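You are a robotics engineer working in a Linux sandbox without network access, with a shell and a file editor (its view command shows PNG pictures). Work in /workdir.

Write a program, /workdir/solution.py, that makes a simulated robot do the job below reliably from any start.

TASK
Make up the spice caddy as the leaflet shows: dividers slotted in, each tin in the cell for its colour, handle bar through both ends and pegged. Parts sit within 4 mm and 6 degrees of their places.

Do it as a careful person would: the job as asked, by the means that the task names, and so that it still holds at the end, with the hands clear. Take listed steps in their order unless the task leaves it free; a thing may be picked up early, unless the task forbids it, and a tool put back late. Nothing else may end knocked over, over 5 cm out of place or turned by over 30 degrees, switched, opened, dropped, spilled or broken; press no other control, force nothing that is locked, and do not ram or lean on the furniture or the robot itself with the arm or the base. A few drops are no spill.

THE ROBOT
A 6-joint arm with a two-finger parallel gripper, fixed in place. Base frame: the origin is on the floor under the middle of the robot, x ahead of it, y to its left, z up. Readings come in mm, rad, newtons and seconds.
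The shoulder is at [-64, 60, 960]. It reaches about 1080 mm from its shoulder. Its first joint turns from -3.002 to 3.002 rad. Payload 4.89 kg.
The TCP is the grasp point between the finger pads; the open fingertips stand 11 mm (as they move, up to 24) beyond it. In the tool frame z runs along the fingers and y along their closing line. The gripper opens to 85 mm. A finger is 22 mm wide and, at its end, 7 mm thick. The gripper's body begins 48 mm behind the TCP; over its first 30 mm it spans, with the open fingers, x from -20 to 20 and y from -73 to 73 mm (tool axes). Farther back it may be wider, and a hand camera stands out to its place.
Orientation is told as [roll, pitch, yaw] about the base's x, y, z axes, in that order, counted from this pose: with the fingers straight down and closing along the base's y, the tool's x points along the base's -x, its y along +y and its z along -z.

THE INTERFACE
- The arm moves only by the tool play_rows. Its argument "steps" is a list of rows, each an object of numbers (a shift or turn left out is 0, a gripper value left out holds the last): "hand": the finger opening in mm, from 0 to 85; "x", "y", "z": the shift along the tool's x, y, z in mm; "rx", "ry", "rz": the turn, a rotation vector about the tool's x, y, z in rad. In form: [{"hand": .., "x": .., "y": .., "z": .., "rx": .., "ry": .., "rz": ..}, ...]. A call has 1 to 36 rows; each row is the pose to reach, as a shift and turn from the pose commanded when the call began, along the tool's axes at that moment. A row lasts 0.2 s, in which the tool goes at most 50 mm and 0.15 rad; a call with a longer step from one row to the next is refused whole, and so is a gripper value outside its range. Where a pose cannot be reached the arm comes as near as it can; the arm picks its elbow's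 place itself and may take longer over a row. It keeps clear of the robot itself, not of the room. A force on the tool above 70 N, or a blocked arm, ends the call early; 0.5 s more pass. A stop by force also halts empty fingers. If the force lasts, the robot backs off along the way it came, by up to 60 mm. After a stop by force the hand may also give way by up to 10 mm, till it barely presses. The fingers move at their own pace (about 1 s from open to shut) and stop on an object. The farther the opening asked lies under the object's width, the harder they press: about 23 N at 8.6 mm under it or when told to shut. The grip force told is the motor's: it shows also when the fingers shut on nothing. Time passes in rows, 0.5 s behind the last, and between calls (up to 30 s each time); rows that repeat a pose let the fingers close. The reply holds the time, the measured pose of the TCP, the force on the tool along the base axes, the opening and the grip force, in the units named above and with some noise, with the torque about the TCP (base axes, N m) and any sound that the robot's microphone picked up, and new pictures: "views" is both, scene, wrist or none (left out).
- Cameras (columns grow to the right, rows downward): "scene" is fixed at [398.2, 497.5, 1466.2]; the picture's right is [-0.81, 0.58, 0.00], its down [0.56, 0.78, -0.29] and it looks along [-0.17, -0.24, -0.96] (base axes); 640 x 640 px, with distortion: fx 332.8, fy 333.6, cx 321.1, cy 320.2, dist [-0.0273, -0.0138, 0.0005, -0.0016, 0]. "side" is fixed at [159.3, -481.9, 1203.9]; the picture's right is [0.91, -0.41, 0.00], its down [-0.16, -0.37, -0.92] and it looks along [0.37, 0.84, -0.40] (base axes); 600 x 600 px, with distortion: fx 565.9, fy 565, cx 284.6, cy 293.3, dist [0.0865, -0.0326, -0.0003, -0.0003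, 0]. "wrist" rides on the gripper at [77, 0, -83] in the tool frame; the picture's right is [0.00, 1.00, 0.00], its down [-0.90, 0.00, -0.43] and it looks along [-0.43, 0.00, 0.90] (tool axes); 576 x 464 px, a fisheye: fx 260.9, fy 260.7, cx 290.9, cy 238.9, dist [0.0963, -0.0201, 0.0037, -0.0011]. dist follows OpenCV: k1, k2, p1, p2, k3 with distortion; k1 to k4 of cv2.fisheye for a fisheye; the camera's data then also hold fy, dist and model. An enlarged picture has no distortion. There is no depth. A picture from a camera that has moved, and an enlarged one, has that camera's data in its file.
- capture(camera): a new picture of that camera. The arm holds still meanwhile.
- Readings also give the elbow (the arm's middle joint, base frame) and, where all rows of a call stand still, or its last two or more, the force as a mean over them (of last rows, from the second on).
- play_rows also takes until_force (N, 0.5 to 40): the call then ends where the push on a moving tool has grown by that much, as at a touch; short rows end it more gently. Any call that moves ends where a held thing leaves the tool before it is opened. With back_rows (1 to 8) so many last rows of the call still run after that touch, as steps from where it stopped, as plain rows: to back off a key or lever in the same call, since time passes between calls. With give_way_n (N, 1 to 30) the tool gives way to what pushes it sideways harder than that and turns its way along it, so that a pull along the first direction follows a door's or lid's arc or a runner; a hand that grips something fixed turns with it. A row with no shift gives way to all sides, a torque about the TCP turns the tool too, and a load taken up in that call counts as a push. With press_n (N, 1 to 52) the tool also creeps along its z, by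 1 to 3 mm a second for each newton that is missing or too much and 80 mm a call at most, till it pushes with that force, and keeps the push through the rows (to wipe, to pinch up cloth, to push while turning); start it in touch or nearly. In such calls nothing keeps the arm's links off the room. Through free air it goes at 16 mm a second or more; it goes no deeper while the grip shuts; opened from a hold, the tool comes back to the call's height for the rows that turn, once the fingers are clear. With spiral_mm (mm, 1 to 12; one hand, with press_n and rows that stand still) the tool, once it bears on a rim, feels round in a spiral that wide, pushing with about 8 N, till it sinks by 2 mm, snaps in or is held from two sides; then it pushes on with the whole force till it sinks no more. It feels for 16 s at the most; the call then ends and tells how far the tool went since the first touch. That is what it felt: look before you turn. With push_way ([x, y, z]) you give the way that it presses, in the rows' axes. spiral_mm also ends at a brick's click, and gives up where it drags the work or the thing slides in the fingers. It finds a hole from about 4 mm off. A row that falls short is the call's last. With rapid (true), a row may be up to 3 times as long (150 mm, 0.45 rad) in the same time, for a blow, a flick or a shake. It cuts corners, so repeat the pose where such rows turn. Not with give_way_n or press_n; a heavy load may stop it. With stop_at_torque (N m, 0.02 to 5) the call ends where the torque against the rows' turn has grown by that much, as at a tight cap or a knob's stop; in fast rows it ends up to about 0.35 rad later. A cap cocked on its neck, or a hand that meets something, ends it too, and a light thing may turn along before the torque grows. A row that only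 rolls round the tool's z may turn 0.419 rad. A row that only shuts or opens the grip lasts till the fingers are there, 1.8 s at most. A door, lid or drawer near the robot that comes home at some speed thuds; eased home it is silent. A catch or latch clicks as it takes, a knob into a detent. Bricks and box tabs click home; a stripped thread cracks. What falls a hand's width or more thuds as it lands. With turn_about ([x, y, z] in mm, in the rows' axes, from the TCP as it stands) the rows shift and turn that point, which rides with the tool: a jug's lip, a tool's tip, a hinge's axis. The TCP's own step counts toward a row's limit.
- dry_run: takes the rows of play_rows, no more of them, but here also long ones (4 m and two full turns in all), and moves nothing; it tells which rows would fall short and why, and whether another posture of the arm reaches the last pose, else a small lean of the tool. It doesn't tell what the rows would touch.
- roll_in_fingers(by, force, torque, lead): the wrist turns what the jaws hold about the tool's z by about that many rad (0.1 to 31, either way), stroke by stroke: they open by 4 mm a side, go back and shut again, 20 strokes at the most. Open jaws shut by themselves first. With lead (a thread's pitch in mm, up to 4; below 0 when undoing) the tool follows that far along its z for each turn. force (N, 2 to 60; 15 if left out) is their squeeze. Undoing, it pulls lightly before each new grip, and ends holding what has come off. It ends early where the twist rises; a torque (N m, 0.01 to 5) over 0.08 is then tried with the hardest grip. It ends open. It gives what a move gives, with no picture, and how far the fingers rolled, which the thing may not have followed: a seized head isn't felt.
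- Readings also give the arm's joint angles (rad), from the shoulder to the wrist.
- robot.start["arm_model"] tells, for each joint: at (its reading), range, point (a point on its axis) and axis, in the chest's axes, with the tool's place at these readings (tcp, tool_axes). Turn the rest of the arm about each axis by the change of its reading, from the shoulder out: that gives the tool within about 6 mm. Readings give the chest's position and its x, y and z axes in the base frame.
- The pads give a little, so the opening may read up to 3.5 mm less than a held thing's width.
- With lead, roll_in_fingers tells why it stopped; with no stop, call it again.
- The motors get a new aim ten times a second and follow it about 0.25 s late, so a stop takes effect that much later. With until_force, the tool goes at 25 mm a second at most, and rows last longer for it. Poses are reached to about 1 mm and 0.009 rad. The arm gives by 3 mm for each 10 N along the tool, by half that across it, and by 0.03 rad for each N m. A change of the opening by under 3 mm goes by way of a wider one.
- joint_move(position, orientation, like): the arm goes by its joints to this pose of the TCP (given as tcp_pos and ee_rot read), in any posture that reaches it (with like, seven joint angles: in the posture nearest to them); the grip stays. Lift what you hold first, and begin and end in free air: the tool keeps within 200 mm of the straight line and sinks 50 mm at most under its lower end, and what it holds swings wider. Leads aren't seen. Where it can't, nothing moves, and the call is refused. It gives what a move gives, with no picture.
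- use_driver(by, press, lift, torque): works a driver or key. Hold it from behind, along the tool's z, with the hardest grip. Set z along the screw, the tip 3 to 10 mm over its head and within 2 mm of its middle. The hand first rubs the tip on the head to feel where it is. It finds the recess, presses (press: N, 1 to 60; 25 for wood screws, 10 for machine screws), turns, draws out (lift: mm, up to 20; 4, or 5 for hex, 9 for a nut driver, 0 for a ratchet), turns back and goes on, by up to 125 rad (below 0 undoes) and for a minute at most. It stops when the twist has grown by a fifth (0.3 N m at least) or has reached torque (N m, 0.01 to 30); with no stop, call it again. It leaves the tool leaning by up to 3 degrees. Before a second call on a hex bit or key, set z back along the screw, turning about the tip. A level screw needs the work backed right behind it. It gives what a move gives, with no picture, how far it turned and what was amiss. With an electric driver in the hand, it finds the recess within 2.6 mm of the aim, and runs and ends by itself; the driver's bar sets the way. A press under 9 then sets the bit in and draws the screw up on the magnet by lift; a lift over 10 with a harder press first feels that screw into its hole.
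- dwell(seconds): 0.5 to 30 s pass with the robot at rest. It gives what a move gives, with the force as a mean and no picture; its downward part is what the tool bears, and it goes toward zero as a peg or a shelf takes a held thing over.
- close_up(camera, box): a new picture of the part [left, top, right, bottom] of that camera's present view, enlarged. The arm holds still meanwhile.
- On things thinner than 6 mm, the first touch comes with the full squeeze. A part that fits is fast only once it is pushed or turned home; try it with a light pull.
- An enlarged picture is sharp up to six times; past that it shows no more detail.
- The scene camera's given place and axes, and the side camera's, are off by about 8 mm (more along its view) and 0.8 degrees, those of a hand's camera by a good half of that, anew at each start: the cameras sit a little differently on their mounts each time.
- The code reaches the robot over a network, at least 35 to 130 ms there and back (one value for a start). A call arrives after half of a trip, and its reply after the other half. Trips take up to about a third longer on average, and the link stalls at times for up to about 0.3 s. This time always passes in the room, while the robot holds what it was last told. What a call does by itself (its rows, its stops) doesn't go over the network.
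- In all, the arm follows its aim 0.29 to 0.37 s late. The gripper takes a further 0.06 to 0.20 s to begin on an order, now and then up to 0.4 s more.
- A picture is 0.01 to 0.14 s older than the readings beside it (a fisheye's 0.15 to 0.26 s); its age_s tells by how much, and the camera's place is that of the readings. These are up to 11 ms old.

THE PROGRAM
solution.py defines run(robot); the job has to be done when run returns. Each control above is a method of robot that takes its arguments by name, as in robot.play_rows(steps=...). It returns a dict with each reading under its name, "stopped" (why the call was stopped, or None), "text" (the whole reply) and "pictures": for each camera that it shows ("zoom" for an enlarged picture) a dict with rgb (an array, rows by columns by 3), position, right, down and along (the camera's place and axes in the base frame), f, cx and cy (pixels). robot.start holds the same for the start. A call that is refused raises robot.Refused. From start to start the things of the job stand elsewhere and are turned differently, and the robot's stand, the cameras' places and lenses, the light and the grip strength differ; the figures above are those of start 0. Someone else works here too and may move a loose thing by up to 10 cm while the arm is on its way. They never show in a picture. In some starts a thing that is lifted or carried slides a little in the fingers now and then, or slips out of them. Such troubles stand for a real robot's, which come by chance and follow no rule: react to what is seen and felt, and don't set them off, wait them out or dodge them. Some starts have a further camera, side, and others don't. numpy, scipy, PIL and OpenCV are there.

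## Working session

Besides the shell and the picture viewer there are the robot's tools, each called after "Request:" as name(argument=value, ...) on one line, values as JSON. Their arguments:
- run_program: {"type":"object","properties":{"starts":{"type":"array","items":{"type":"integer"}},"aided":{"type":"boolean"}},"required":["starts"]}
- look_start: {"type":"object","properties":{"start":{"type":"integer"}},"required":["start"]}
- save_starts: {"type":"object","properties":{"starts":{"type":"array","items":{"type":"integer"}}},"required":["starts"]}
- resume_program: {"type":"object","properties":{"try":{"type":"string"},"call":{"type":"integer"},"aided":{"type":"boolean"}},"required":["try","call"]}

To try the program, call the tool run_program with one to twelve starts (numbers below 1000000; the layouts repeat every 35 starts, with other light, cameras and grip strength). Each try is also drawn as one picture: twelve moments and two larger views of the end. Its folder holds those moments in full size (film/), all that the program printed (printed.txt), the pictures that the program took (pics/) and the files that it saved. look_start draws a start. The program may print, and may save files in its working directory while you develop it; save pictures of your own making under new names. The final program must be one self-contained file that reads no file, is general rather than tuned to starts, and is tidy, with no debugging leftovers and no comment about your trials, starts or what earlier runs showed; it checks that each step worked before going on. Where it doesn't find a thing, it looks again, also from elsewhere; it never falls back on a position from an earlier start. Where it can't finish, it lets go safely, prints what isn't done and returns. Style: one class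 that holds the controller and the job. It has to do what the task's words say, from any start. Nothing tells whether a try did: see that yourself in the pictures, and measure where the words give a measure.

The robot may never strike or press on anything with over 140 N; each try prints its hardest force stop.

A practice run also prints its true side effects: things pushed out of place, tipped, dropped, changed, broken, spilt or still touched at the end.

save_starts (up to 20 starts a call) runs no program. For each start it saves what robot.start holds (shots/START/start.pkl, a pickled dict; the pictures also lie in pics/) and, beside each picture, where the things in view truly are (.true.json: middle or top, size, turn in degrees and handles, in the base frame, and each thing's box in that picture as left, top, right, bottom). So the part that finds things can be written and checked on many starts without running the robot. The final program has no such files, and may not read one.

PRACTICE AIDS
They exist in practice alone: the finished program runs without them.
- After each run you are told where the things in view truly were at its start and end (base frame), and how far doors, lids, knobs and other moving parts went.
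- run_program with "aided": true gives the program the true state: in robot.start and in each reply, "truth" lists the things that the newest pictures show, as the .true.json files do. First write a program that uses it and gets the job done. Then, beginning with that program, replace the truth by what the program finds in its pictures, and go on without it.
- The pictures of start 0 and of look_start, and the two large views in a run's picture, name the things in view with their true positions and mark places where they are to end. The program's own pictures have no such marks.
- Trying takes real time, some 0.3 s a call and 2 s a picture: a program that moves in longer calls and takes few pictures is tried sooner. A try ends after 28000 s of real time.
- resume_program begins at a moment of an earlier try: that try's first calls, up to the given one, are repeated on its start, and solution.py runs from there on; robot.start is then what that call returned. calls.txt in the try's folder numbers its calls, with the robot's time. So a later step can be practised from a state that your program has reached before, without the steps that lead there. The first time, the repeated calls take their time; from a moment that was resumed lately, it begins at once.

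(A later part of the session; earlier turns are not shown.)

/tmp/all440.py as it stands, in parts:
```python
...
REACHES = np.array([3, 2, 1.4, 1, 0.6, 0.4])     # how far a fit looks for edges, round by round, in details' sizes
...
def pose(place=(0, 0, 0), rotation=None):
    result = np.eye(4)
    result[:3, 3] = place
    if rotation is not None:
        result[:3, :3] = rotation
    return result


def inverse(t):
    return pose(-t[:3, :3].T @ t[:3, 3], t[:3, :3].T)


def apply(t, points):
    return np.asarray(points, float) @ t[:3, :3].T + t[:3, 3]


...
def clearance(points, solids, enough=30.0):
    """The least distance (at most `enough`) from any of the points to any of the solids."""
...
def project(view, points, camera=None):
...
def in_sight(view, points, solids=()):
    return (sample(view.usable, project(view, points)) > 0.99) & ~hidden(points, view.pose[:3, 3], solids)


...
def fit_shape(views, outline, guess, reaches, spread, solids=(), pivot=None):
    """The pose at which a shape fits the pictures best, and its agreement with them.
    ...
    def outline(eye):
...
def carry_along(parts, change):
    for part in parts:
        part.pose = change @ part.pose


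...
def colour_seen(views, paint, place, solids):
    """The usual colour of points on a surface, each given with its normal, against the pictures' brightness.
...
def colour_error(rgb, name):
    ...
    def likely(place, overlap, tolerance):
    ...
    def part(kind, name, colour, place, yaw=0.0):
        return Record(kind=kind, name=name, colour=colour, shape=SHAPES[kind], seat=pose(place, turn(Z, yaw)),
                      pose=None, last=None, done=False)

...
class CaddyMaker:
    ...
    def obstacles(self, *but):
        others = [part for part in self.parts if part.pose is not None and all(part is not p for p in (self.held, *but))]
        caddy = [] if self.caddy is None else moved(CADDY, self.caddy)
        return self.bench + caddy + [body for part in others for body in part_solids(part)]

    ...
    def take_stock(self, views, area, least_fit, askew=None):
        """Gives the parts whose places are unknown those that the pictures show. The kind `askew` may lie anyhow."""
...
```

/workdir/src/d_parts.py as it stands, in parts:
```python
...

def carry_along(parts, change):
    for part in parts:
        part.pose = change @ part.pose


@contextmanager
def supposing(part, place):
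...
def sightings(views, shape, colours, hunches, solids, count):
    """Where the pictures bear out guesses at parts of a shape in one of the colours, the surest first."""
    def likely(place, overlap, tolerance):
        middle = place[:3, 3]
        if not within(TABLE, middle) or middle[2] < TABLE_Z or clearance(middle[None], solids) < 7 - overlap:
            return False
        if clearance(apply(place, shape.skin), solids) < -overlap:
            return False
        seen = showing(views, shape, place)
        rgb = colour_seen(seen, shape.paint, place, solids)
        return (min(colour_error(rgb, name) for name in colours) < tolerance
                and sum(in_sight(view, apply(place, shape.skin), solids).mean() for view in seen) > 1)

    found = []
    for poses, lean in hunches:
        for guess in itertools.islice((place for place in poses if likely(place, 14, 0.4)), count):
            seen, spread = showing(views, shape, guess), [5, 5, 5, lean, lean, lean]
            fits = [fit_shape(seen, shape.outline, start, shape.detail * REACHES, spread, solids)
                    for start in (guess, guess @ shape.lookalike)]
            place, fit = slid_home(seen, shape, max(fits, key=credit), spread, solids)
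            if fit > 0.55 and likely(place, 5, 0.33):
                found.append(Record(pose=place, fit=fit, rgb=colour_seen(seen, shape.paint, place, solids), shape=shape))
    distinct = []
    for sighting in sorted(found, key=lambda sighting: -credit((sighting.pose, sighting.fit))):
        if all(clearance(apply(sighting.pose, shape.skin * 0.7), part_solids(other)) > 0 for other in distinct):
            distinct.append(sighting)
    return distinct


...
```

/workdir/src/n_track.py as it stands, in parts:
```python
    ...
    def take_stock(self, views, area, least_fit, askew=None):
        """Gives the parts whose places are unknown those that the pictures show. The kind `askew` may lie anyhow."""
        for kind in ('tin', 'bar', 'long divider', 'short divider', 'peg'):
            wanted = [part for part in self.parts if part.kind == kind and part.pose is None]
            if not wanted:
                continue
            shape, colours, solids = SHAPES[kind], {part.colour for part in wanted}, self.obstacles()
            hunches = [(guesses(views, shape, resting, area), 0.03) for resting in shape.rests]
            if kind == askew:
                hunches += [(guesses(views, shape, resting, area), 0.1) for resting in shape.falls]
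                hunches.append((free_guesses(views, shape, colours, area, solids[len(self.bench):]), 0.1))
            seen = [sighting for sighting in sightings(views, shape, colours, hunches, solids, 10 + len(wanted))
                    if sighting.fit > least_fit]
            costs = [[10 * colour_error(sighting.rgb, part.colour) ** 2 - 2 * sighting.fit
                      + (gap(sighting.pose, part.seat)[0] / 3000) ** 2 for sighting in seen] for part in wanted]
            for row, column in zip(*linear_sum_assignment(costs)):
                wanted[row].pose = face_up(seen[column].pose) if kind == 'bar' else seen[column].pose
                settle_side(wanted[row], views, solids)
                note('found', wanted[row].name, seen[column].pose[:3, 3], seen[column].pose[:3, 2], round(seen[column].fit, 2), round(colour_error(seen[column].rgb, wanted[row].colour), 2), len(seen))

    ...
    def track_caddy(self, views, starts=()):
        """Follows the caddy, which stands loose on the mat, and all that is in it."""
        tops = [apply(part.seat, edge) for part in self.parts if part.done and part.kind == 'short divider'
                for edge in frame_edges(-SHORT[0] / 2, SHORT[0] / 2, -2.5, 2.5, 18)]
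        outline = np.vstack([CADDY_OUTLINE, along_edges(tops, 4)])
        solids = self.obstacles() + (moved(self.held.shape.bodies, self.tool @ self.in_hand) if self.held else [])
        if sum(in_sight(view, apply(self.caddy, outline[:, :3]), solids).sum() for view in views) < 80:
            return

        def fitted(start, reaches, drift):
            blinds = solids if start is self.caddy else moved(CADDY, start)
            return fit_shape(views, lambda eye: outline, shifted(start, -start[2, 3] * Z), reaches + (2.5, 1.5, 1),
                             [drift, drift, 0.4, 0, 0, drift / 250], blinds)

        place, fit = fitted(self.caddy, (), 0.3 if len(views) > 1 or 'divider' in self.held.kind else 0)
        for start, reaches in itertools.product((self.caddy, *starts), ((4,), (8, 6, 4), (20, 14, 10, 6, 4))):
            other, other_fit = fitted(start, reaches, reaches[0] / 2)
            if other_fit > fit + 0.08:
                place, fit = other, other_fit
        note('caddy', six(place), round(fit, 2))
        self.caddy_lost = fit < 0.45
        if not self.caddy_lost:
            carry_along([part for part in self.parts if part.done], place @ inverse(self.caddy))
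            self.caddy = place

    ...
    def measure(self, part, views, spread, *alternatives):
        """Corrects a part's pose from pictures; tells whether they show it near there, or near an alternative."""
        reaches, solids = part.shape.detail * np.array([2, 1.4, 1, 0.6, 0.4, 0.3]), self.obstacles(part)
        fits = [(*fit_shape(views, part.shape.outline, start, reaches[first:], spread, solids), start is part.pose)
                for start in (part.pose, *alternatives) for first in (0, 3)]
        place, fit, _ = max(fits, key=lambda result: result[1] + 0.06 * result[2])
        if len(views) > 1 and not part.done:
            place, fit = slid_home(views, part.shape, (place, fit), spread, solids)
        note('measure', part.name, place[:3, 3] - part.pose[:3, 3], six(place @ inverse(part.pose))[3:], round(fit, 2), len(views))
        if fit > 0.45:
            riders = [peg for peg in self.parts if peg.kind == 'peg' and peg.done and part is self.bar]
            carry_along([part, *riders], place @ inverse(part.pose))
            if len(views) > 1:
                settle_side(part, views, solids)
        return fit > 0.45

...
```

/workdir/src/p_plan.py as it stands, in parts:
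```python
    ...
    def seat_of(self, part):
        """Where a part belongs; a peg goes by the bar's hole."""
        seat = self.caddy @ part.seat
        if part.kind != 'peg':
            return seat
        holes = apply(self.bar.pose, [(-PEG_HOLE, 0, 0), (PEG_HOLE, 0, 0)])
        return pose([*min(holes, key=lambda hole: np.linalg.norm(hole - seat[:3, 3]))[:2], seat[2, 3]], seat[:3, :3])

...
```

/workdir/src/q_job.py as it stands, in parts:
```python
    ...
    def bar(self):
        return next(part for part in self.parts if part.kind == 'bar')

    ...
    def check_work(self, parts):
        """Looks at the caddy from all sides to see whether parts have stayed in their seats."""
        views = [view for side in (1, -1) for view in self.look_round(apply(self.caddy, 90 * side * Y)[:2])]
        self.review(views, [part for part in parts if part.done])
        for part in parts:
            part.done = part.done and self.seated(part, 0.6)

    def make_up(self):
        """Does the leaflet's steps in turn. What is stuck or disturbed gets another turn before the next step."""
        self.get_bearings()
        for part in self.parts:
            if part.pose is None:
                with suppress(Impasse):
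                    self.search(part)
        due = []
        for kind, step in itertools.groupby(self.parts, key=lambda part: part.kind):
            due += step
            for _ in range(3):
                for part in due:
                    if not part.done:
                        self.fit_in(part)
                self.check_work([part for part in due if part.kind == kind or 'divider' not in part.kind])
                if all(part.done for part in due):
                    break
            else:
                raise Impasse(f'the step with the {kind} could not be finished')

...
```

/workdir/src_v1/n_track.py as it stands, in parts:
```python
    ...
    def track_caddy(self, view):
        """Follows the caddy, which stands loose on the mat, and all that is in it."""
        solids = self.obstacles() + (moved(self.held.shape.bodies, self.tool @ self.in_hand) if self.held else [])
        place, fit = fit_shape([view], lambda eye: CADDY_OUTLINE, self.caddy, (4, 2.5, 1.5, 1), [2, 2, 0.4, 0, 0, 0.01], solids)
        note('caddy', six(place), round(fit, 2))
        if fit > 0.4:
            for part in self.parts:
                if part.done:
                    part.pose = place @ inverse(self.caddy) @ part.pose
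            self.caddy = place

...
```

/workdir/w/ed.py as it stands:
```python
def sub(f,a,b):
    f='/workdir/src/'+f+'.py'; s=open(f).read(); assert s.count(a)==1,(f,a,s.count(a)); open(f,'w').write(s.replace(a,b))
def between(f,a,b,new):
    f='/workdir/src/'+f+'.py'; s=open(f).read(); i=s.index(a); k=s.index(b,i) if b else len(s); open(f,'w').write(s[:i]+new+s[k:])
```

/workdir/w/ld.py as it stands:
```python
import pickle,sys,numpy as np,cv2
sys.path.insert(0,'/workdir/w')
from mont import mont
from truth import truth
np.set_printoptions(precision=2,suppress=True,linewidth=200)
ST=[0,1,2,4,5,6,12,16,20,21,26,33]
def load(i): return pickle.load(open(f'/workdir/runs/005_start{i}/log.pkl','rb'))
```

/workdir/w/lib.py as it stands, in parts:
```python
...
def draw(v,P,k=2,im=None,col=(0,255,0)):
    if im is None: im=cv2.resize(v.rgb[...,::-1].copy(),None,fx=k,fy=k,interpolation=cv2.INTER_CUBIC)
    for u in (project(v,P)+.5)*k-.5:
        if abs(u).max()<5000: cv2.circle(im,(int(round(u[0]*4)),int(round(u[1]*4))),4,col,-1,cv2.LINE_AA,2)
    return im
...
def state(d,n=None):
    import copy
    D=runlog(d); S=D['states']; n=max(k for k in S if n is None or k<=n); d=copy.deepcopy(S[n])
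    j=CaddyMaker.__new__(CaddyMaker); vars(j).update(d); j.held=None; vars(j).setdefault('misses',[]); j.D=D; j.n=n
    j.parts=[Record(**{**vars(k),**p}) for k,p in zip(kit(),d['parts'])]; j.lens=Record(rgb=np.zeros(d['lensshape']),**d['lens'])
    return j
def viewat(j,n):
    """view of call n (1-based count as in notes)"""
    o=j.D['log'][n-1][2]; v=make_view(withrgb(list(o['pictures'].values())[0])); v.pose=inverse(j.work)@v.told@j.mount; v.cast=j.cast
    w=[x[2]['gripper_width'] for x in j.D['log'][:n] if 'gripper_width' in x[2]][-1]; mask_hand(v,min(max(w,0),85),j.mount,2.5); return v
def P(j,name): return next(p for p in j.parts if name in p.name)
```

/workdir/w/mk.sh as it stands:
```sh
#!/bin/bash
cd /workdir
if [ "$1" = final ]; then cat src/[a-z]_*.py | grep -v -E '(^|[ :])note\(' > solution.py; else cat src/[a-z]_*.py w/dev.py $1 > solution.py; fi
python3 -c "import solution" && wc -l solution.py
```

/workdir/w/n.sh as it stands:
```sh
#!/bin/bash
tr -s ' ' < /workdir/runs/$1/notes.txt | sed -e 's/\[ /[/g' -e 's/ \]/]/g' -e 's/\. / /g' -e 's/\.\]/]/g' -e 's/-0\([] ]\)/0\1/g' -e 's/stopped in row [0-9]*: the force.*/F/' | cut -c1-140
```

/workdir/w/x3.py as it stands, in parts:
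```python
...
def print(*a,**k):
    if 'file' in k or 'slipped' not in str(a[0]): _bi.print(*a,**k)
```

Request:
run_program(starts=[105,110,127,108,124,129,130,133])

```text
start 105: the program ran to its end; ended at 799 s after 396 calls; force stops 0; side effects: none; picture: runs/036_start105/film.png
truly, at the start (base frame, mm): short divider middle [430.0, 602.0, 768.0], turned 0.0 degrees; short divider middle [430.0, 648.0, 768.0], turned 0.0 degrees; short divider middle [430.0, 158.0, 768.0], turned 0.0 degrees; short divider middle [430.0, 112.0, 768.0], turned 0.0 degrees; long divider middle [440.0, 380.0, 768.0], turned -90.0 degrees; black spice tin middle [623.0, 768.0, 780.0], turned 168.0 degrees; green spice tin middle [386.0, -46.0, 761.0], turned 6.0 degrees; pink spice tin middle [647.0, 583.0, 790.0], turned 30.0 degrees; white spice tin middle [670.0, -7.0, 780.0], turned 172.0 degrees; blue spice tin middle [639.0, 150.0, 790.0], turned -97.0 degrees; red spice tin middle [455.0, -11.0, 780.0], turned 133.0 degrees; yellow spice tin middle [741.0, 682.0, 780.0], turned -48.0 degrees; purple spice tin middle [715.0, 97.0, 780.0], turned 94.0 degrees; orange spice tin middle [334.0, 722.0, 780.0], turned -105.0 degrees; teal spice tin middle [673.0, 433.0, 790.0], turned -88.0 degrees; handle bar middle [340.0, 369.0, 748.0], turned 87.0 degrees
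truly, at the end (base frame, mm): short divider middle [560.0, 410.0, 786.0], turned 0.0 degrees; short divider middle [560.0, 467.0, 786.0], turned 180.0 degrees; short divider middle [560.0, 351.0, 786.0], turned 0.0 degrees; short divider middle [560.0, 294.0, 786.0], turned 0.0 degrees; long divider middle [560.0, 381.0, 786.0], turned -90.0 degrees; black spice tin middle [590.0, 496.0, 808.0], turned -161.0 degrees; green spice tin middle [592.0, 439.0, 808.0], turned -160.0 degrees; pink spice tin middle [589.0, 381.0, 808.0], turned 66.0 degrees; white spice tin middle [590.0, 322.0, 808.0], turned -129.0 degrees; blue spice tin middle [590.0, 265.0, 808.0], turned -20.0 degrees; red spice tin middle [530.0, 496.0, 808.0], turned -143.0 degrees; yellow spice tin middle [530.0, 439.0, 808.0], turned -35.0 degrees; purple spice tin middle [530.0, 381.0, 808.0], turned 148.0 degrees; orange spice tin middle [531.0, 322.0, 808.0], turned 146.0 degrees; teal spice tin middle [530.0, 264.0, 808.0], turned -172.0 degrees; handle bar middle [559.0, 381.0, 889.0], turned 90.0 degrees
The caddy is made up.
calls 396 real 933 cpu 122

start 110: the program ran to its end; ended at 1196 s after 542 calls; force stops 0; side effects: none; picture: runs/036_start110/film.png
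truly, at the start (base frame, mm): short divider middle [630.0, -48.0, 768.0], turned 0.0 degrees; short divider middle [630.0, -2.0, 768.0], turned 0.0 degrees; short divider middle [630.0, -492.0, 768.0], turned 0.0 degrees; short divider middle [630.0, -538.0, 768.0], turned 0.0 degrees; long divider middle [640.0, -270.0, 768.0], turned -90.0 degrees; black spice tin middle [760.0, -44.0, 790.0], turned -82.0 degrees; green spice tin middle [949.0, -574.0, 761.0], turned 87.0 degrees; pink spice tin middle [924.0, 61.0, 780.0], turned -177.0 degrees; white spice tin middle [530.0, -343.0, 780.0], turned 107.0 degrees; blue spice tin middle [840.0, -686.0, 762.0], turned -176.0 degrees; red spice tin middle [647.0, -677.0, 780.0], turned 164.0 degrees; yellow spice tin middle [529.0, 55.0, 780.0], turned 24.0 degrees; purple spice tin middle [773.0, -494.0, 790.0], turned 99.0 degrees; orange spice tin middle [633.0, 162.0, 762.0], turned -178.0 degrees; teal spice tin middle [797.0, 48.0, 790.0], turned 129.0 degrees; handle bar middle [588.0, -270.0, 768.0], turned -90.0 degrees
truly, at the end (base frame, mm): short divider middle [760.0, -241.0, 786.0], turned 0.0 degrees; short divider middle [760.0, -183.0, 786.0], turned 0.0 degrees; short divider middle [760.0, -299.0, 786.0], turned 0.0 degrees; short divider middle [760.0, -357.0, 786.0], turned 0.0 degrees; long divider middle [760.0, -271.0, 786.0], turned -90.0 degrees; black spice tin middle [789.0, -155.0, 808.0], turned -112.0 degrees; green spice tin middle [791.0, -212.0, 808.0], turned 83.0 degrees; pink spice tin middle [790.0, -271.0, 808.0], turned 143.0 degrees; white spice tin middle [791.0, -328.0, 808.0], turned 107.0 degrees; blue spice tin middle [790.0, -387.0, 808.0], turned 78.0 degrees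; red spice tin middle [731.0, -154.0, 808.0], turned -86.0 degrees; yellow spice tin middle [730.0, -213.0, 808.0], turned -14.0 degrees; purple spice tin middle [731.0, -270.0, 808.0], turned 170.0 degrees; orange spice tin middle [732.0, -327.0, 808.0], turned -107.0 degrees; teal spice tin middle [731.0, -386.0, 808.0], turned 75.0 degrees; handle bar middle [760.0, -270.0, 889.0], turned 90.0 degrees
blue tin: it slipped out of the fingers
right peg: it slipped out of the fingers
The caddy is made up.
calls 542 real 1250 cpu 207

start 127: the program ran to its end; ended at 976 s after 458 calls; force stops 0; side effects: none; picture: runs/036_start127/film.png
truly, at the start (base frame, mm): short divider middle [430.0, 652.0, 768.0], turned 0.0 degrees; short divider middle [430.0, 698.0, 768.0], turned 0.0 degrees; short divider middle [430.0, 208.0, 768.0], turned 0.0 degrees; short divider middle [430.0, 162.0, 768.0], turned 0.0 degrees; long divider middle [440.0, 430.0, 768.0], turned -90.0 degrees; black spice tin middle [541.0, 754.0, 790.0], turned -56.0 degrees; green spice tin middle [592.0, -1.0, 762.0], turned -179.0 degrees; pink spice tin middle [748.0, 667.0, 762.0], turned 86.0 degrees; white spice tin middle [461.0, 35.0, 780.0], turned -67.0 degrees; blue spice tin middle [676.0, 156.0, 790.0], turned -35.0 degrees; red spice tin middle [577.0, 182.0, 790.0], turned -23.0 degrees; yellow spice tin middle [573.0, 836.0, 780.0], turned -133.0 degrees; purple spice tin middle [764.0, 84.0, 761.0], turned -88.0 degrees; orange spice tin middle [307.0, 607.0, 780.0], turned 176.0 degrees; teal spice tin middle [661.0, 777.0, 790.0], turned 62.0 degrees; handle bar middle [388.0, 430.0, 768.0], turned -90.0 degrees
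truly, at the end (base frame, mm): short divider middle [560.0, 517.0, 786.0], turned 0.0 degrees; short divider middle [560.0, 343.0, 786.0], turned 0.0 degrees; short divider middle [560.0, 401.0, 786.0], turned 0.0 degrees; short divider middle [560.0, 459.0, 786.0], turned 0.0 degrees; long divider middle [560.0, 430.0, 786.0], turned -90.0 degrees; black spice tin middle [589.0, 546.0, 808.0], turned -25.0 degrees; green spice tin middle [591.0, 489.0, 808.0], turned -1.0 degrees; pink spice tin middle [590.0, 431.0, 808.0], turned 19.0 degrees; white spice tin middle [590.0, 372.0, 808.0], turned -7.0 degrees; blue spice tin middle [589.0, 314.0, 808.0], turned 44.0 degrees; red spice tin middle [529.0, 545.0, 808.0], turned 32.0 degrees; yellow spice tin middle [529.0, 488.0, 808.0], turned -133.0 degrees; purple spice tin middle [530.0, 430.0, 808.0], turned -35.0 degrees; orange spice tin middle [530.0, 372.0, 808.0], turned 170.0 degrees; teal spice tin middle [530.0, 314.0, 808.0], turned -52.0 degrees; handle bar middle [560.0, 432.0, 889.0], turned 90.0 degrees
The caddy is made up.
calls 458 real 1043 cpu 136

start 108: the program ran to its end; ended at 1865 s after 789 calls; force stops 0; side effects: none; picture: runs/036_start108/film.png
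truly, at the start (base frame, mm): short divider middle [530.0, 652.0, 768.0], turned 0.0 degrees; short divider middle [530.0, 698.0, 768.0], turned 0.0 degrees; short divider middle [530.0, 208.0, 768.0], turned 0.0 degrees; short divider middle [530.0, 162.0, 768.0], turned 0.0 degrees; long divider middle [540.0, 430.0, 768.0], turned -90.0 degrees; black spice tin middle [772.0, 739.0, 790.0], turned 69.0 degrees; green spice tin middle [639.0, 101.0, 790.0], turned 2.0 degrees; pink spice tin middle [691.0, 835.0, 780.0], turned 69.0 degrees; white spice tin middle [557.0, 103.0, 790.0], turned -18.0 degrees; blue spice tin middle [770.0, 1.0, 761.0], turned -176.0 degrees; red spice tin middle [693.0, 163.0, 790.0], turned -168.0 degrees; yellow spice tin middle [686.0, 641.0, 790.0], turned 102.0 degrees; purple spice tin middle [576.0, 35.0, 780.0], turned 162.0 degrees; orange spice tin middle [437.0, 752.0, 780.0], turned 119.0 degrees; teal spice tin middle [615.0, 823.0, 780.0], turned -159.0 degrees; handle bar middle [488.0, 430.0, 768.0], turned -90.0 degrees
truly, at the end (base frame, mm): short divider middle [660.0, 402.0, 786.0], turned 0.0 degrees; short divider middle [660.0, 460.0, 786.0], turned 0.0 degrees; short divider middle [660.0, 344.0, 786.0], turned 0.0 degrees; short divider middle [660.0, 518.0, 786.0], turned 0.0 degrees; long divider middle [660.0, 431.0, 786.0], turned -90.0 degrees; black spice tin middle [689.0, 547.0, 808.0], turned 116.0 degrees; green spice tin middle [689.0, 488.0, 808.0], turned 57.0 degrees; pink spice tin middle [691.0, 430.0, 808.0], turned 44.0 degrees; white spice tin middle [689.0, 372.0, 808.0], turned 41.0 degrees; blue spice tin middle [689.0, 315.0, 808.0], turned -158.0 degrees; red spice tin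 middle [630.0, 546.0, 808.0], turned -108.0 degrees; yellow spice tin middle [630.0, 489.0, 808.0], turned -48.0 degrees; purple spice tin middle [631.0, 430.0, 808.0], turned -139.0 degrees; orange spice tin middle [630.0, 372.0, 808.0], turned 113.0 degrees; teal spice tin middle [631.0, 314.0, 808.0], turned 92.0 degrees; handle bar middle [659.0, 429.0, 889.0], turned 90.0 degrees
left peg: it had to be drawn clear
left peg: it is no longer where it was
left peg: it was not found
Stopped: the step with the peg could not be finished
Not in place: left peg
calls 789 real 1963 cpu 573

start 124: the program ran to its end; ended at 777 s after 396 calls; force stops 0; side effects: none; picture: runs/036_start124/film.png
truly, at the start (base frame, mm): short divider middle [480.0, 602.0, 768.0], turned 0.0 degrees; short divider middle [480.0, 648.0, 768.0], turned 0.0 degrees; short divider middle [480.0, 158.0, 768.0], turned 0.0 degrees; short divider middle [480.0, 112.0, 768.0], turned 0.0 degrees; long divider middle [490.0, 380.0, 768.0], turned -90.0 degrees; black spice tin middle [723.0, 406.0, 790.0], turned 75.0 degrees; green spice tin middle [663.0, 24.0, 790.0], turned 3.0 degrees; pink spice tin middle [596.0, 785.0, 780.0], turned -157.0 degrees; white spice tin middle [767.0, 67.0, 780.0], turned -125.0 degrees; blue spice tin middle [631.0, 140.0, 790.0], turned -62.0 degrees; red spice tin middle [387.0, 49.0, 780.0], turned 163.0 degrees; yellow spice tin middle [684.0, 683.0, 790.0], turned 61.0 degrees; purple spice tin middle [539.0, -23.0, 780.0], turned 175.0 degrees; orange spice tin middle [689.0, 765.0, 780.0], turned 42.0 degrees; teal spice tin middle [463.0, 775.0, 780.0], turned 81.0 degrees; handle bar middle [438.0, 380.0, 768.0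], turned -90.0 degrees
truly, at the end (base frame, mm): short divider middle [610.0, 293.0, 786.0], turned 0.0 degrees; short divider middle [609.0, 466.0, 786.0], turned 0.0 degrees; short divider middle [610.0, 350.0, 786.0], turned 0.0 degrees; short divider middle [610.0, 408.0, 786.0], turned 0.0 degrees; long divider middle [610.0, 379.0, 786.0], turned -90.0 degrees; black spice tin middle [641.0, 496.0, 808.0], turned 141.0 degrees; green spice tin middle [640.0, 438.0, 808.0], turned 63.0 degrees; pink spice tin middle [641.0, 380.0, 808.0], turned -151.0 degrees; white spice tin middle [640.0, 322.0, 808.0], turned -71.0 degrees; blue spice tin middle [641.0, 264.0, 808.0], turned 17.0 degrees; red spice tin middle [580.0, 496.0, 808.0], turned -119.0 degrees; yellow spice tin middle [581.0, 437.0, 808.0], turned 72.0 degrees; purple spice tin middle [581.0, 380.0, 808.0], turned -119.0 degrees; orange spice tin middle [581.0, 323.0, 808.0], turned 48.0 degrees; teal spice tin middle [581.0, 263.0, 808.0], turned -33.0 degrees; handle bar middle [610.0, 381.0, 889.0], turned 90.0 degrees
The caddy is made up.
calls 396 real 890 cpu 114

start 129: the program ran to its end; ended at 882 s after 443 calls; force stops 0; side effects: none; picture: runs/036_start129/film.png
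truly, at the start (base frame, mm): short divider middle [630.0, 52.0, 768.0], turned 0.0 degrees; short divider middle [630.0, 98.0, 768.0], turned 0.0 degrees; short divider middle [630.0, -392.0, 768.0], turned 0.0 degrees; short divider middle [630.0, -438.0, 768.0], turned 0.0 degrees; long divider middle [640.0, -170.0, 768.0], turned -90.0 degrees; black spice tin middle [629.0, 213.0, 780.0], turned 174.0 degrees; green spice tin middle [757.0, -506.0, 790.0], turned -11.0 degrees; pink spice tin middle [809.0, 98.0, 790.0], turned 48.0 degrees; white spice tin middle [780.0, -414.0, 790.0], turned -32.0 degrees; blue spice tin middle [666.0, -580.0, 780.0], turned 160.0 degrees; red spice tin middle [939.0, -450.0, 780.0], turned -10.0 degrees; yellow spice tin middle [532.0, 145.0, 780.0], turned -40.0 degrees; purple spice tin middle [526.0, -362.0, 780.0], turned 18.0 degrees; orange spice tin middle [775.0, 168.0, 790.0], turned 2.0 degrees; teal spice tin middle [952.0, 126.0, 762.0], turned 93.0 degrees; handle bar middle [588.0, -170.0, 768.0], turned -90.0 degrees
truly, at the end (base frame, mm): short divider middle [760.0, -257.0, 786.0], turned 0.0 degrees; short divider middle [760.0, -83.0, 786.0], turned 180.0 degrees; short divider middle [760.0, -199.0, 786.0], turned 0.0 degrees; short divider middle [760.0, -141.0, 786.0], turned 0.0 degrees; long divider middle [759.0, -170.0, 786.0], turned -90.0 degrees; black spice tin middle [791.0, -53.0, 808.0], turned 90.0 degrees; green spice tin middle [790.0, -112.0, 808.0], turned -17.0 degrees; pink spice tin middle [791.0, -170.0, 808.0], turned 0.0 degrees; white spice tin middle [791.0, -229.0, 808.0], turned -43.0 degrees; blue spice tin middle [791.0, -286.0, 808.0], turned 123.0 degrees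; red spice tin middle [730.0, -54.0, 808.0], turned 98.0 degrees; yellow spice tin middle [730.0, -113.0, 808.0], turned -88.0 degrees; purple spice tin middle [731.0, -170.0, 808.0], turned 17.0 degrees; orange spice tin middle [731.0, -229.0, 808.0], turned -45.0 degrees; teal spice tin middle [730.0, -287.0, 808.0], turned 173.0 degrees; handle bar middle [760.0, -170.0, 889.0], turned 90.0 degrees
The caddy is made up.
calls 443 real 992 cpu 133

start 130: the program ran to its end; ended at 928 s after 458 calls; force stops 0; side effects: none; picture: runs/036_start130/film.png
truly, at the start (base frame, mm): short divider middle [530.0, 552.0, 768.0], turned 0.0 degrees; short divider middle [530.0, 598.0, 768.0], turned 0.0 degrees; short divider middle [530.0, 108.0, 768.0], turned 0.0 degrees; short divider middle [530.0, 62.0, 768.0], turned 0.0 degrees; long divider middle [540.0, 330.0, 768.0], turned -90.0 degrees; black spice tin middle [693.0, 548.0, 790.0], turned -151.0 degrees; green spice tin middle [407.0, 93.0, 780.0], turned 101.0 degrees; pink spice tin middle [540.0, 734.0, 780.0], turned -24.0 degrees; white spice tin middle [431.0, 223.0, 780.0], turned -56.0 degrees; blue spice tin middle [756.0, -104.0, 761.0], turned 180.0 degrees; red spice tin middle [639.0, -73.0, 780.0], turned -174.0 degrees; yellow spice tin middle [663.0, 728.0, 780.0], turned -111.0 degrees; purple spice tin middle [653.0, 62.0, 790.0], turned 123.0 degrees; orange spice tin middle [404.0, 521.0, 780.0], turned -88.0 degrees; teal spice tin middle [756.0, 665.0, 790.0], turned 132.0 degrees; handle bar middle [488.0, 330.0, 768.0], turned -90.0 degrees
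truly, at the end (base frame, mm): short divider middle [660.0, 359.0, 786.0], turned 0.0 degrees; short divider middle [660.0, 243.0, 786.0], turned 0.0 degrees; short divider middle [660.0, 301.0, 786.0], turned 0.0 degrees; short divider middle [660.0, 417.0, 786.0], turned 0.0 degrees; long divider middle [660.0, 329.0, 786.0], turned -90.0 degrees; black spice tin middle [689.0, 446.0, 808.0], turned -98.0 degrees; green spice tin middle [691.0, 388.0, 808.0], turned 156.0 degrees; pink spice tin middle [690.0, 331.0, 808.0], turned -24.0 degrees; white spice tin middle [691.0, 272.0, 808.0], turned -19.0 degrees; blue spice tin middle [689.0, 213.0, 808.0], turned -135.0 degrees; red spice tin middle [630.0, 446.0, 808.0], turned -96.0 degrees; yellow spice tin middle [629.0, 388.0, 808.0], turned -105.0 degrees; purple spice tin middle [631.0, 329.0, 808.0], turned 177.0 degrees; orange spice tin middle [630.0, 272.0, 808.0], turned -82.0 degrees; teal spice tin middle [630.0, 214.0, 808.0], turned 37.0 degrees; handle bar middle [660.0, 329.0, 889.0], turned 90.0 degrees
black tin: it is no longer where it was
The caddy is made up.
calls 458 real 1011 cpu 139

start 133: the program ran to its end; ended at 810 s after 416 calls; force stops 0; side effects: none; picture: runs/036_start133/film.png
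truly, at the start (base frame, mm): short divider middle [530.0, 552.0, 768.0], turned 0.0 degrees; short divider middle [530.0, 598.0, 768.0], turned 0.0 degrees; short divider middle [530.0, 108.0, 768.0], turned 0.0 degrees; short divider middle [530.0, 62.0, 768.0], turned 0.0 degrees; long divider middle [540.0, 330.0, 768.0], turned -90.0 degrees; black spice tin middle [539.0, 727.0, 780.0], turned 90.0 degrees; green spice tin middle [772.0, 256.0, 790.0], turned 101.0 degrees; pink spice tin middle [824.0, 659.0, 780.0], turned -121.0 degrees; white spice tin middle [652.0, -58.0, 780.0], turned -56.0 degrees; blue spice tin middle [749.0, 21.0, 790.0], turned 154.0 degrees; red spice tin middle [660.0, 104.0, 790.0], turned -82.0 degrees; yellow spice tin middle [669.0, 686.0, 790.0], turned 43.0 degrees; purple spice tin middle [426.0, 57.0, 780.0], turned -27.0 degrees; orange spice tin middle [402.0, 534.0, 780.0], turned -58.0 degrees; teal spice tin middle [768.0, 480.0, 790.0], turned -177.0 degrees; handle bar middle [488.0, 330.0, 768.0], turned -90.0 degrees
truly, at the end (base frame, mm): short divider middle [660.0, 359.0, 786.0], turned 0.0 degrees; short divider middle [660.0, 243.0, 786.0], turned 0.0 degrees; short divider middle [660.0, 301.0, 786.0], turned 0.0 degrees; short divider middle [660.0, 417.0, 786.0], turned -180.0 degrees; long divider middle [660.0, 329.0, 786.0], turned -90.0 degrees; black spice tin middle [690.0, 446.0, 808.0], turned 132.0 degrees; green spice tin middle [691.0, 389.0, 808.0], turned 142.0 degrees; pink spice tin middle [691.0, 331.0, 808.0], turned -112.0 degrees; white spice tin middle [691.0, 273.0, 808.0], turned 10.0 degrees; blue spice tin middle [690.0, 214.0, 808.0], turned -116.0 degrees; red spice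 tin middle [630.0, 446.0, 808.0], turned 26.0 degrees; yellow spice tin middle [630.0, 387.0, 808.0], turned -40.0 degrees; purple spice tin middle [630.0, 330.0, 808.0], turned -62.0 degrees; orange spice tin middle [631.0, 273.0, 808.0], turned -58.0 degrees; teal spice tin middle [630.0, 213.0, 808.0], turned 98.0 degrees; handle bar middle [660.0, 331.0, 889.0], turned 90.0 degrees
The caddy is made up.
calls 416 real 924 cpu 116
```

```bash
cd /workdir; w/n.sh 036_start108 | grep "peg\|drag" | grep -v "in hand\|loose\|measure right" | head -24 | cut -c1-130;  w/n.sh 024_start73 | grep "found.*peg" | head -3
```

```text
[51] found right peg [-186.4 -343.1 7.3] [0 1 0] 0.88 0.06 4
[51] found left peg [-212.2 231 22] [0 0 1] 0.91 0.09 4
[385] plan right peg 7.8 hold [-4 0 19.3 0 0 0] 30 to 0 [0.3 -168.6 156.5]
[389] grasp right peg [0.2 -1.6 -1.4 -1 -4.3 0.6] 13.7 [0.3 0.3 0.2]
[400] seated? right peg [-0.3 0.5 0] [0.1 -0.1]
[400] plan left peg 24.8 hold [-21 0 3.3 0 -1020.8 0] 30 to 1 [-150 -322 33]
[402] measure left peg [0.1 -0.2 0.1] [0 0 -7.1] 0.85 1
[404] grasp left peg [-0.4 -0.2 0.4 1.9 4 -3.5] 13.7 [-0.3 1.5 0.8]
[417] measure left peg [-0.6 -0.3 0.2] [-2.9 19.9 -0.3] 0.91 3
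[417] plan left peg 11.6 hold [4 0 19.3 0 0 0] 30 to 0 [-0.7 172.3 156.3]
[419] measure left peg [0.4 0 0.1] [0.1 -0.1 -0.6] 0.85 1
[421] grasp left peg [1 -0.2 0.5 2 -0.3 1.8] 14.3 [-0.1 0.2 0.3]
[434] measure left peg [0.2 -0.3 0] [-0.1 -1.2 0] 0.74 1
[434] seated? left peg [0.2 -0.3 0] [-0.1 0]
[446] measure left peg [-1 0.1 -0.9] [25.6 -3.9 -0.2] 0.79 2
[446] seated? right peg [-0.4 0.2 -1.7] [1 -0.1]
[446] seated? left peg [-0.7 -0.3 -0.8] [-0.2 -1.6]
[466] measure left peg [-0.1 0.7 -1.1] [-15.4 25.6 0.7] 0.34 3
[466] lose left peg it has moved
[466] seated? right peg [-0.9 1.7 -2.5] [1.2 -1.2]
[466] search left peg [-1.7 174.5 155.6]
[568] found left peg [201.7 -185.4 -7.2] [0 -1 0.1] 0.58 0.27 1
[568] drag left peg [-42.4 -42.4 0] [0.7 0.4 -0.5]
[570] measure left peg [0.3 0.9 0] [0.1 0 -46] 0.38 1
[51] found right peg [-186.3 -343 7] [0.1 1 0] 0.88 0.02 2
[51] found left peg [-212.3 231.1 21.8] [0 0 1] 0.89 0.08 2
```

```bash
cd /workdir/w; ./n.sh 036_start108 | awk -F'[][]' '$2>421 && $2<467' | grep -v "in hand\|loose\| tin" | cut -c1-100; cat > t40.py <<'E'
from lib import *
j=state('036_start108',446); p=P(j,'left peg'); ims=[]
for n in range(447,473):
    if j.D['log'][n-1][2]['pictures']:
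        v=viewat(j,n); pts=apply(p.pose,p.shape.skin); s=in_sight(v,pts,j.obstacles(p)).mean()
        if s>.1:
            u=project(v,p.pose[None,:3,3])[0].astype(int); im=draw(v,apply(p.pose,p.shape.outline(apply(inverse(p.pose),v.pose[:3,3]))[::3,:3]),3); im=np.pad(im,((150,150),(150,150),(0,0)))
            ims.append(im[3*u[1]+30:3*u[1]+270,3*u[0]+30:3*u[0]+270]); print(n,round(s,2),end='; ')
cv2.imwrite('a.png',np.hstack(ims[:6]))
E
python3 t40.py
```

```text
[425] caddy [-0.3 0.2 -0.3 0 0 0.9] 0.9
[425] measure handle bar [0.1 1.3 0] [0 0 0] 0.72 1
[426] guide [1.6 -0.1 -0.4 0.5 0.5 0.3] [0.2 0.3 -0.4] True
[428] caddy [-0.3 0.2 -0.3 0 0 0.9] 0.87
[428] measure handle bar [0.2 0.1 0] [0 0 0] 0.68 1
[429] guide [1.4 0.1 23.5 -0.4 0.5 0.4] [0.6 0.9 1.1] False
[430] guide [1.3 0.2 23.5 -0.4 0.5 0.4] [-0.1 -0.6 1.4] False
[431] spiral [-0.5 -1.8 -23.6]
[434] measure left peg [0.2 -0.3 0] [-0.1 -1.2 0] 0.74 1
[434] seated? left peg [0.2 -0.3 0] [-0.1 0]
[446] caddy [-0.4 0.2 0.2 0 0 0.6] 0.89
[446] measure handle bar [-1.3 0.4 -0.2] [1.9 2.5 -2.7] 0.95 6
[446] measure right peg [-0.1 -0.2 -1.3] [-2.9 14.2 -0.3] 0.79 3
[446] measure left peg [-1 0.1 -0.9] [25.6 -3.9 -0.2] 0.79 2
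[446] seated? handle bar [3.5 0.7 -0.6] [-0.1 -0.2]
[446] seated? right peg [-0.4 0.2 -1.7] [1 -0.1]
[446] seated? left peg [-0.7 -0.3 -0.8] [-0.2 -1.6]
[446] seated? handle bar [3.5 0.7 -0.6] [-0.1 -0.2]
[446] draw 3.482362711860119 0.08362224326295814
[448] measure handle bar [0 0.8 0.1] [0 0 -0.1] 0.91 1
[450] grasp handle bar [-0.7 -0.7 -1.3 2.7 1.2 -2.3] 15.9 [-0.2 -0.6 1]
[451] guide [-0.9 0.6 0.2 0.5 3.6 0.1] [-0.2 0.3 -0.8] True
[454] measure handle bar [0.1 0.1 0.1] [-0.5 0.1 0.1] 0.89 1
[454] seated? handle bar [-0.8 0.5 0.3] [0.2 0]
[466] caddy [-0.3 0.1 0.4 0 0 0.2] 0.9
[466] measure handle bar [-0.2 -0.2 -0.9] [4.8 5.8 -0.3] 0.92 6
[466] measure right peg [-0.3 -3.6 0.6] [15.1 -2.9 -0.5] 0.56 3
[466] measure left peg [-0.1 0.7 -1.1] [-15.4 25.6 0.7] 0.34 3
[466] lose left peg it has moved
[466] seated? handle bar [-1 0.7 -0.6] [0 -0.4]
[466] seated? right peg [-0.9 1.7 -2.5] [1.2 -1.2]
[466] search left peg [-1.7 174.5 155.6]
456 0.59; 458 0.59; 460 0.28; 468 0.59; 470 0.59; 472 0.66; 
```

View /workdir/w/a.png

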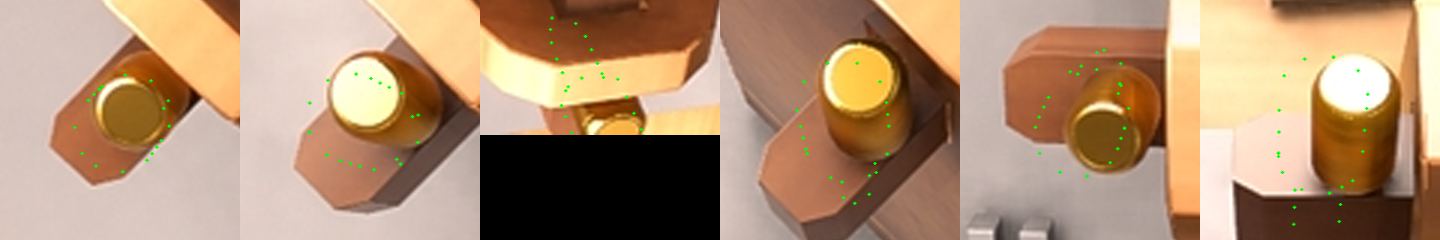

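```bash
cd /workdir/w; cat > e.py <<'E'
from ed import *
sub('n_track',"""            riders = [peg for peg in self.parts if peg.kind == 'peg' and peg.done and part is self.bar]
            carry_along([part, *riders], place @ inverse(part.pose))
""","""            part.pose = place
""")
sub('n_track',"""            carry_along([part for part in self.parts if part.done], place @ inverse(self.caddy))
""","""            for part in self.parts:
                if part.done:
                    part.pose = place @ inverse(self.caddy) @ part.pose
""")
between('d_parts',"def carry_along","@contextmanager","")
sub('n_track',"""        for part in parts:
            points, solids""","""        for part in parts:
            if part.done and part.kind == 'peg':
                part.pose = self.seat_of(part)
            points, solids""")
sub('p_plan',"        if part.kind != 'peg':\n            return seat","        if part.kind != 'peg' or self.bar.pose is None:\n            return seat")
sub('n_track',"""            if kind == askew:
""","""            if kind == askew:
                hunches.append(([self.seat_of(part) for part in wanted], 0.03))
""")
sub('d_parts',"likely(place, 5, 0.33)","likely(place, 6, 0.33)")
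E
python3 e.py; cat > t40.py <<'E'
from lib import *
j=state('036_start108',466); V=[viewat(j,n) for n in (468,470,472)]; A=np.array([-170,170,0,340])
for name in ('left peg','bar','long','divider 4','black'):
    p=P(j,name); p.pose=None; j.take_stock(V,A,0.68,p.kind); print(name,p.pose is not None)
    if p.pose is None: p.pose=p.seat
E
python3 t40.py
```

```text
left peg False
found handle bar [ -0.9  -1.3 139.5] [ 0. -0.  1.] 0.94 0.09 1
bar True
long False
divider 4 False
found black tin [ 28.6 117.   58.7] [0. 0. 1.] 0.75 0.17 1
black True
```

```bash
cd /workdir/w; cat > t40.py <<'E'
from lib import *
j=state('036_start108',466); V=[viewat(j,n) for n in (468,470,472)]; p=P(j,'left peg'); p.pose=None; S=j.obstacles(); sh=p.shape
q,f=fit_shape(V,sh.outline,j.seat_of(p),2*REACHES,[5,5,5,.03,.03,.03],S); print(j.seat_of(p)[:3,3],q[:3,3],f,clearance(q[None,:3,3],S),clearance(apply(q,sh.skin),S),colour_error(colour_seen(V,sh.paint,q,S),'brass'))
E
python3 t40.py
```

```text
[ -1.  169.7 156.4] [ -1.5 168.7 154.8] 0.84 6.942434133393448 -6.448103293101582 0.14395870535786298
```

```bash
cd /workdir/w; cat > e.py <<'E'
from ed import *
sub('d_parts',"likely(place, 6, 0.33)","likely(place, overlap, 0.33)")
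sub('d_parts',"for poses, lean in hunches:","for poses, lean, overlap in hunches:")
sub('d_parts','''in one of the colours, the surest first."""''','''in one of the colours, the surest first.

    Each hunch is a list of poses, how far they may be off in angle and how deep they may lie in known solids.
    """''')
sub('n_track',"for part in wanted], 0.03))","for part in wanted], 0.03, 9))")
sub('n_track',"area), 0.03) for","area), 0.03, 5) for")
sub('n_track',"area), 0.1) for","area), 0.1, 5) for")
sub('n_track',"solids[len(self.bench):]), 0.1))","solids[len(self.bench):]), 0.1, 5))")
E
python3 e.py; ./mk.sh; rm -rf ../runs/0{0,1}*/film
```

```text
1940 solution.py
```

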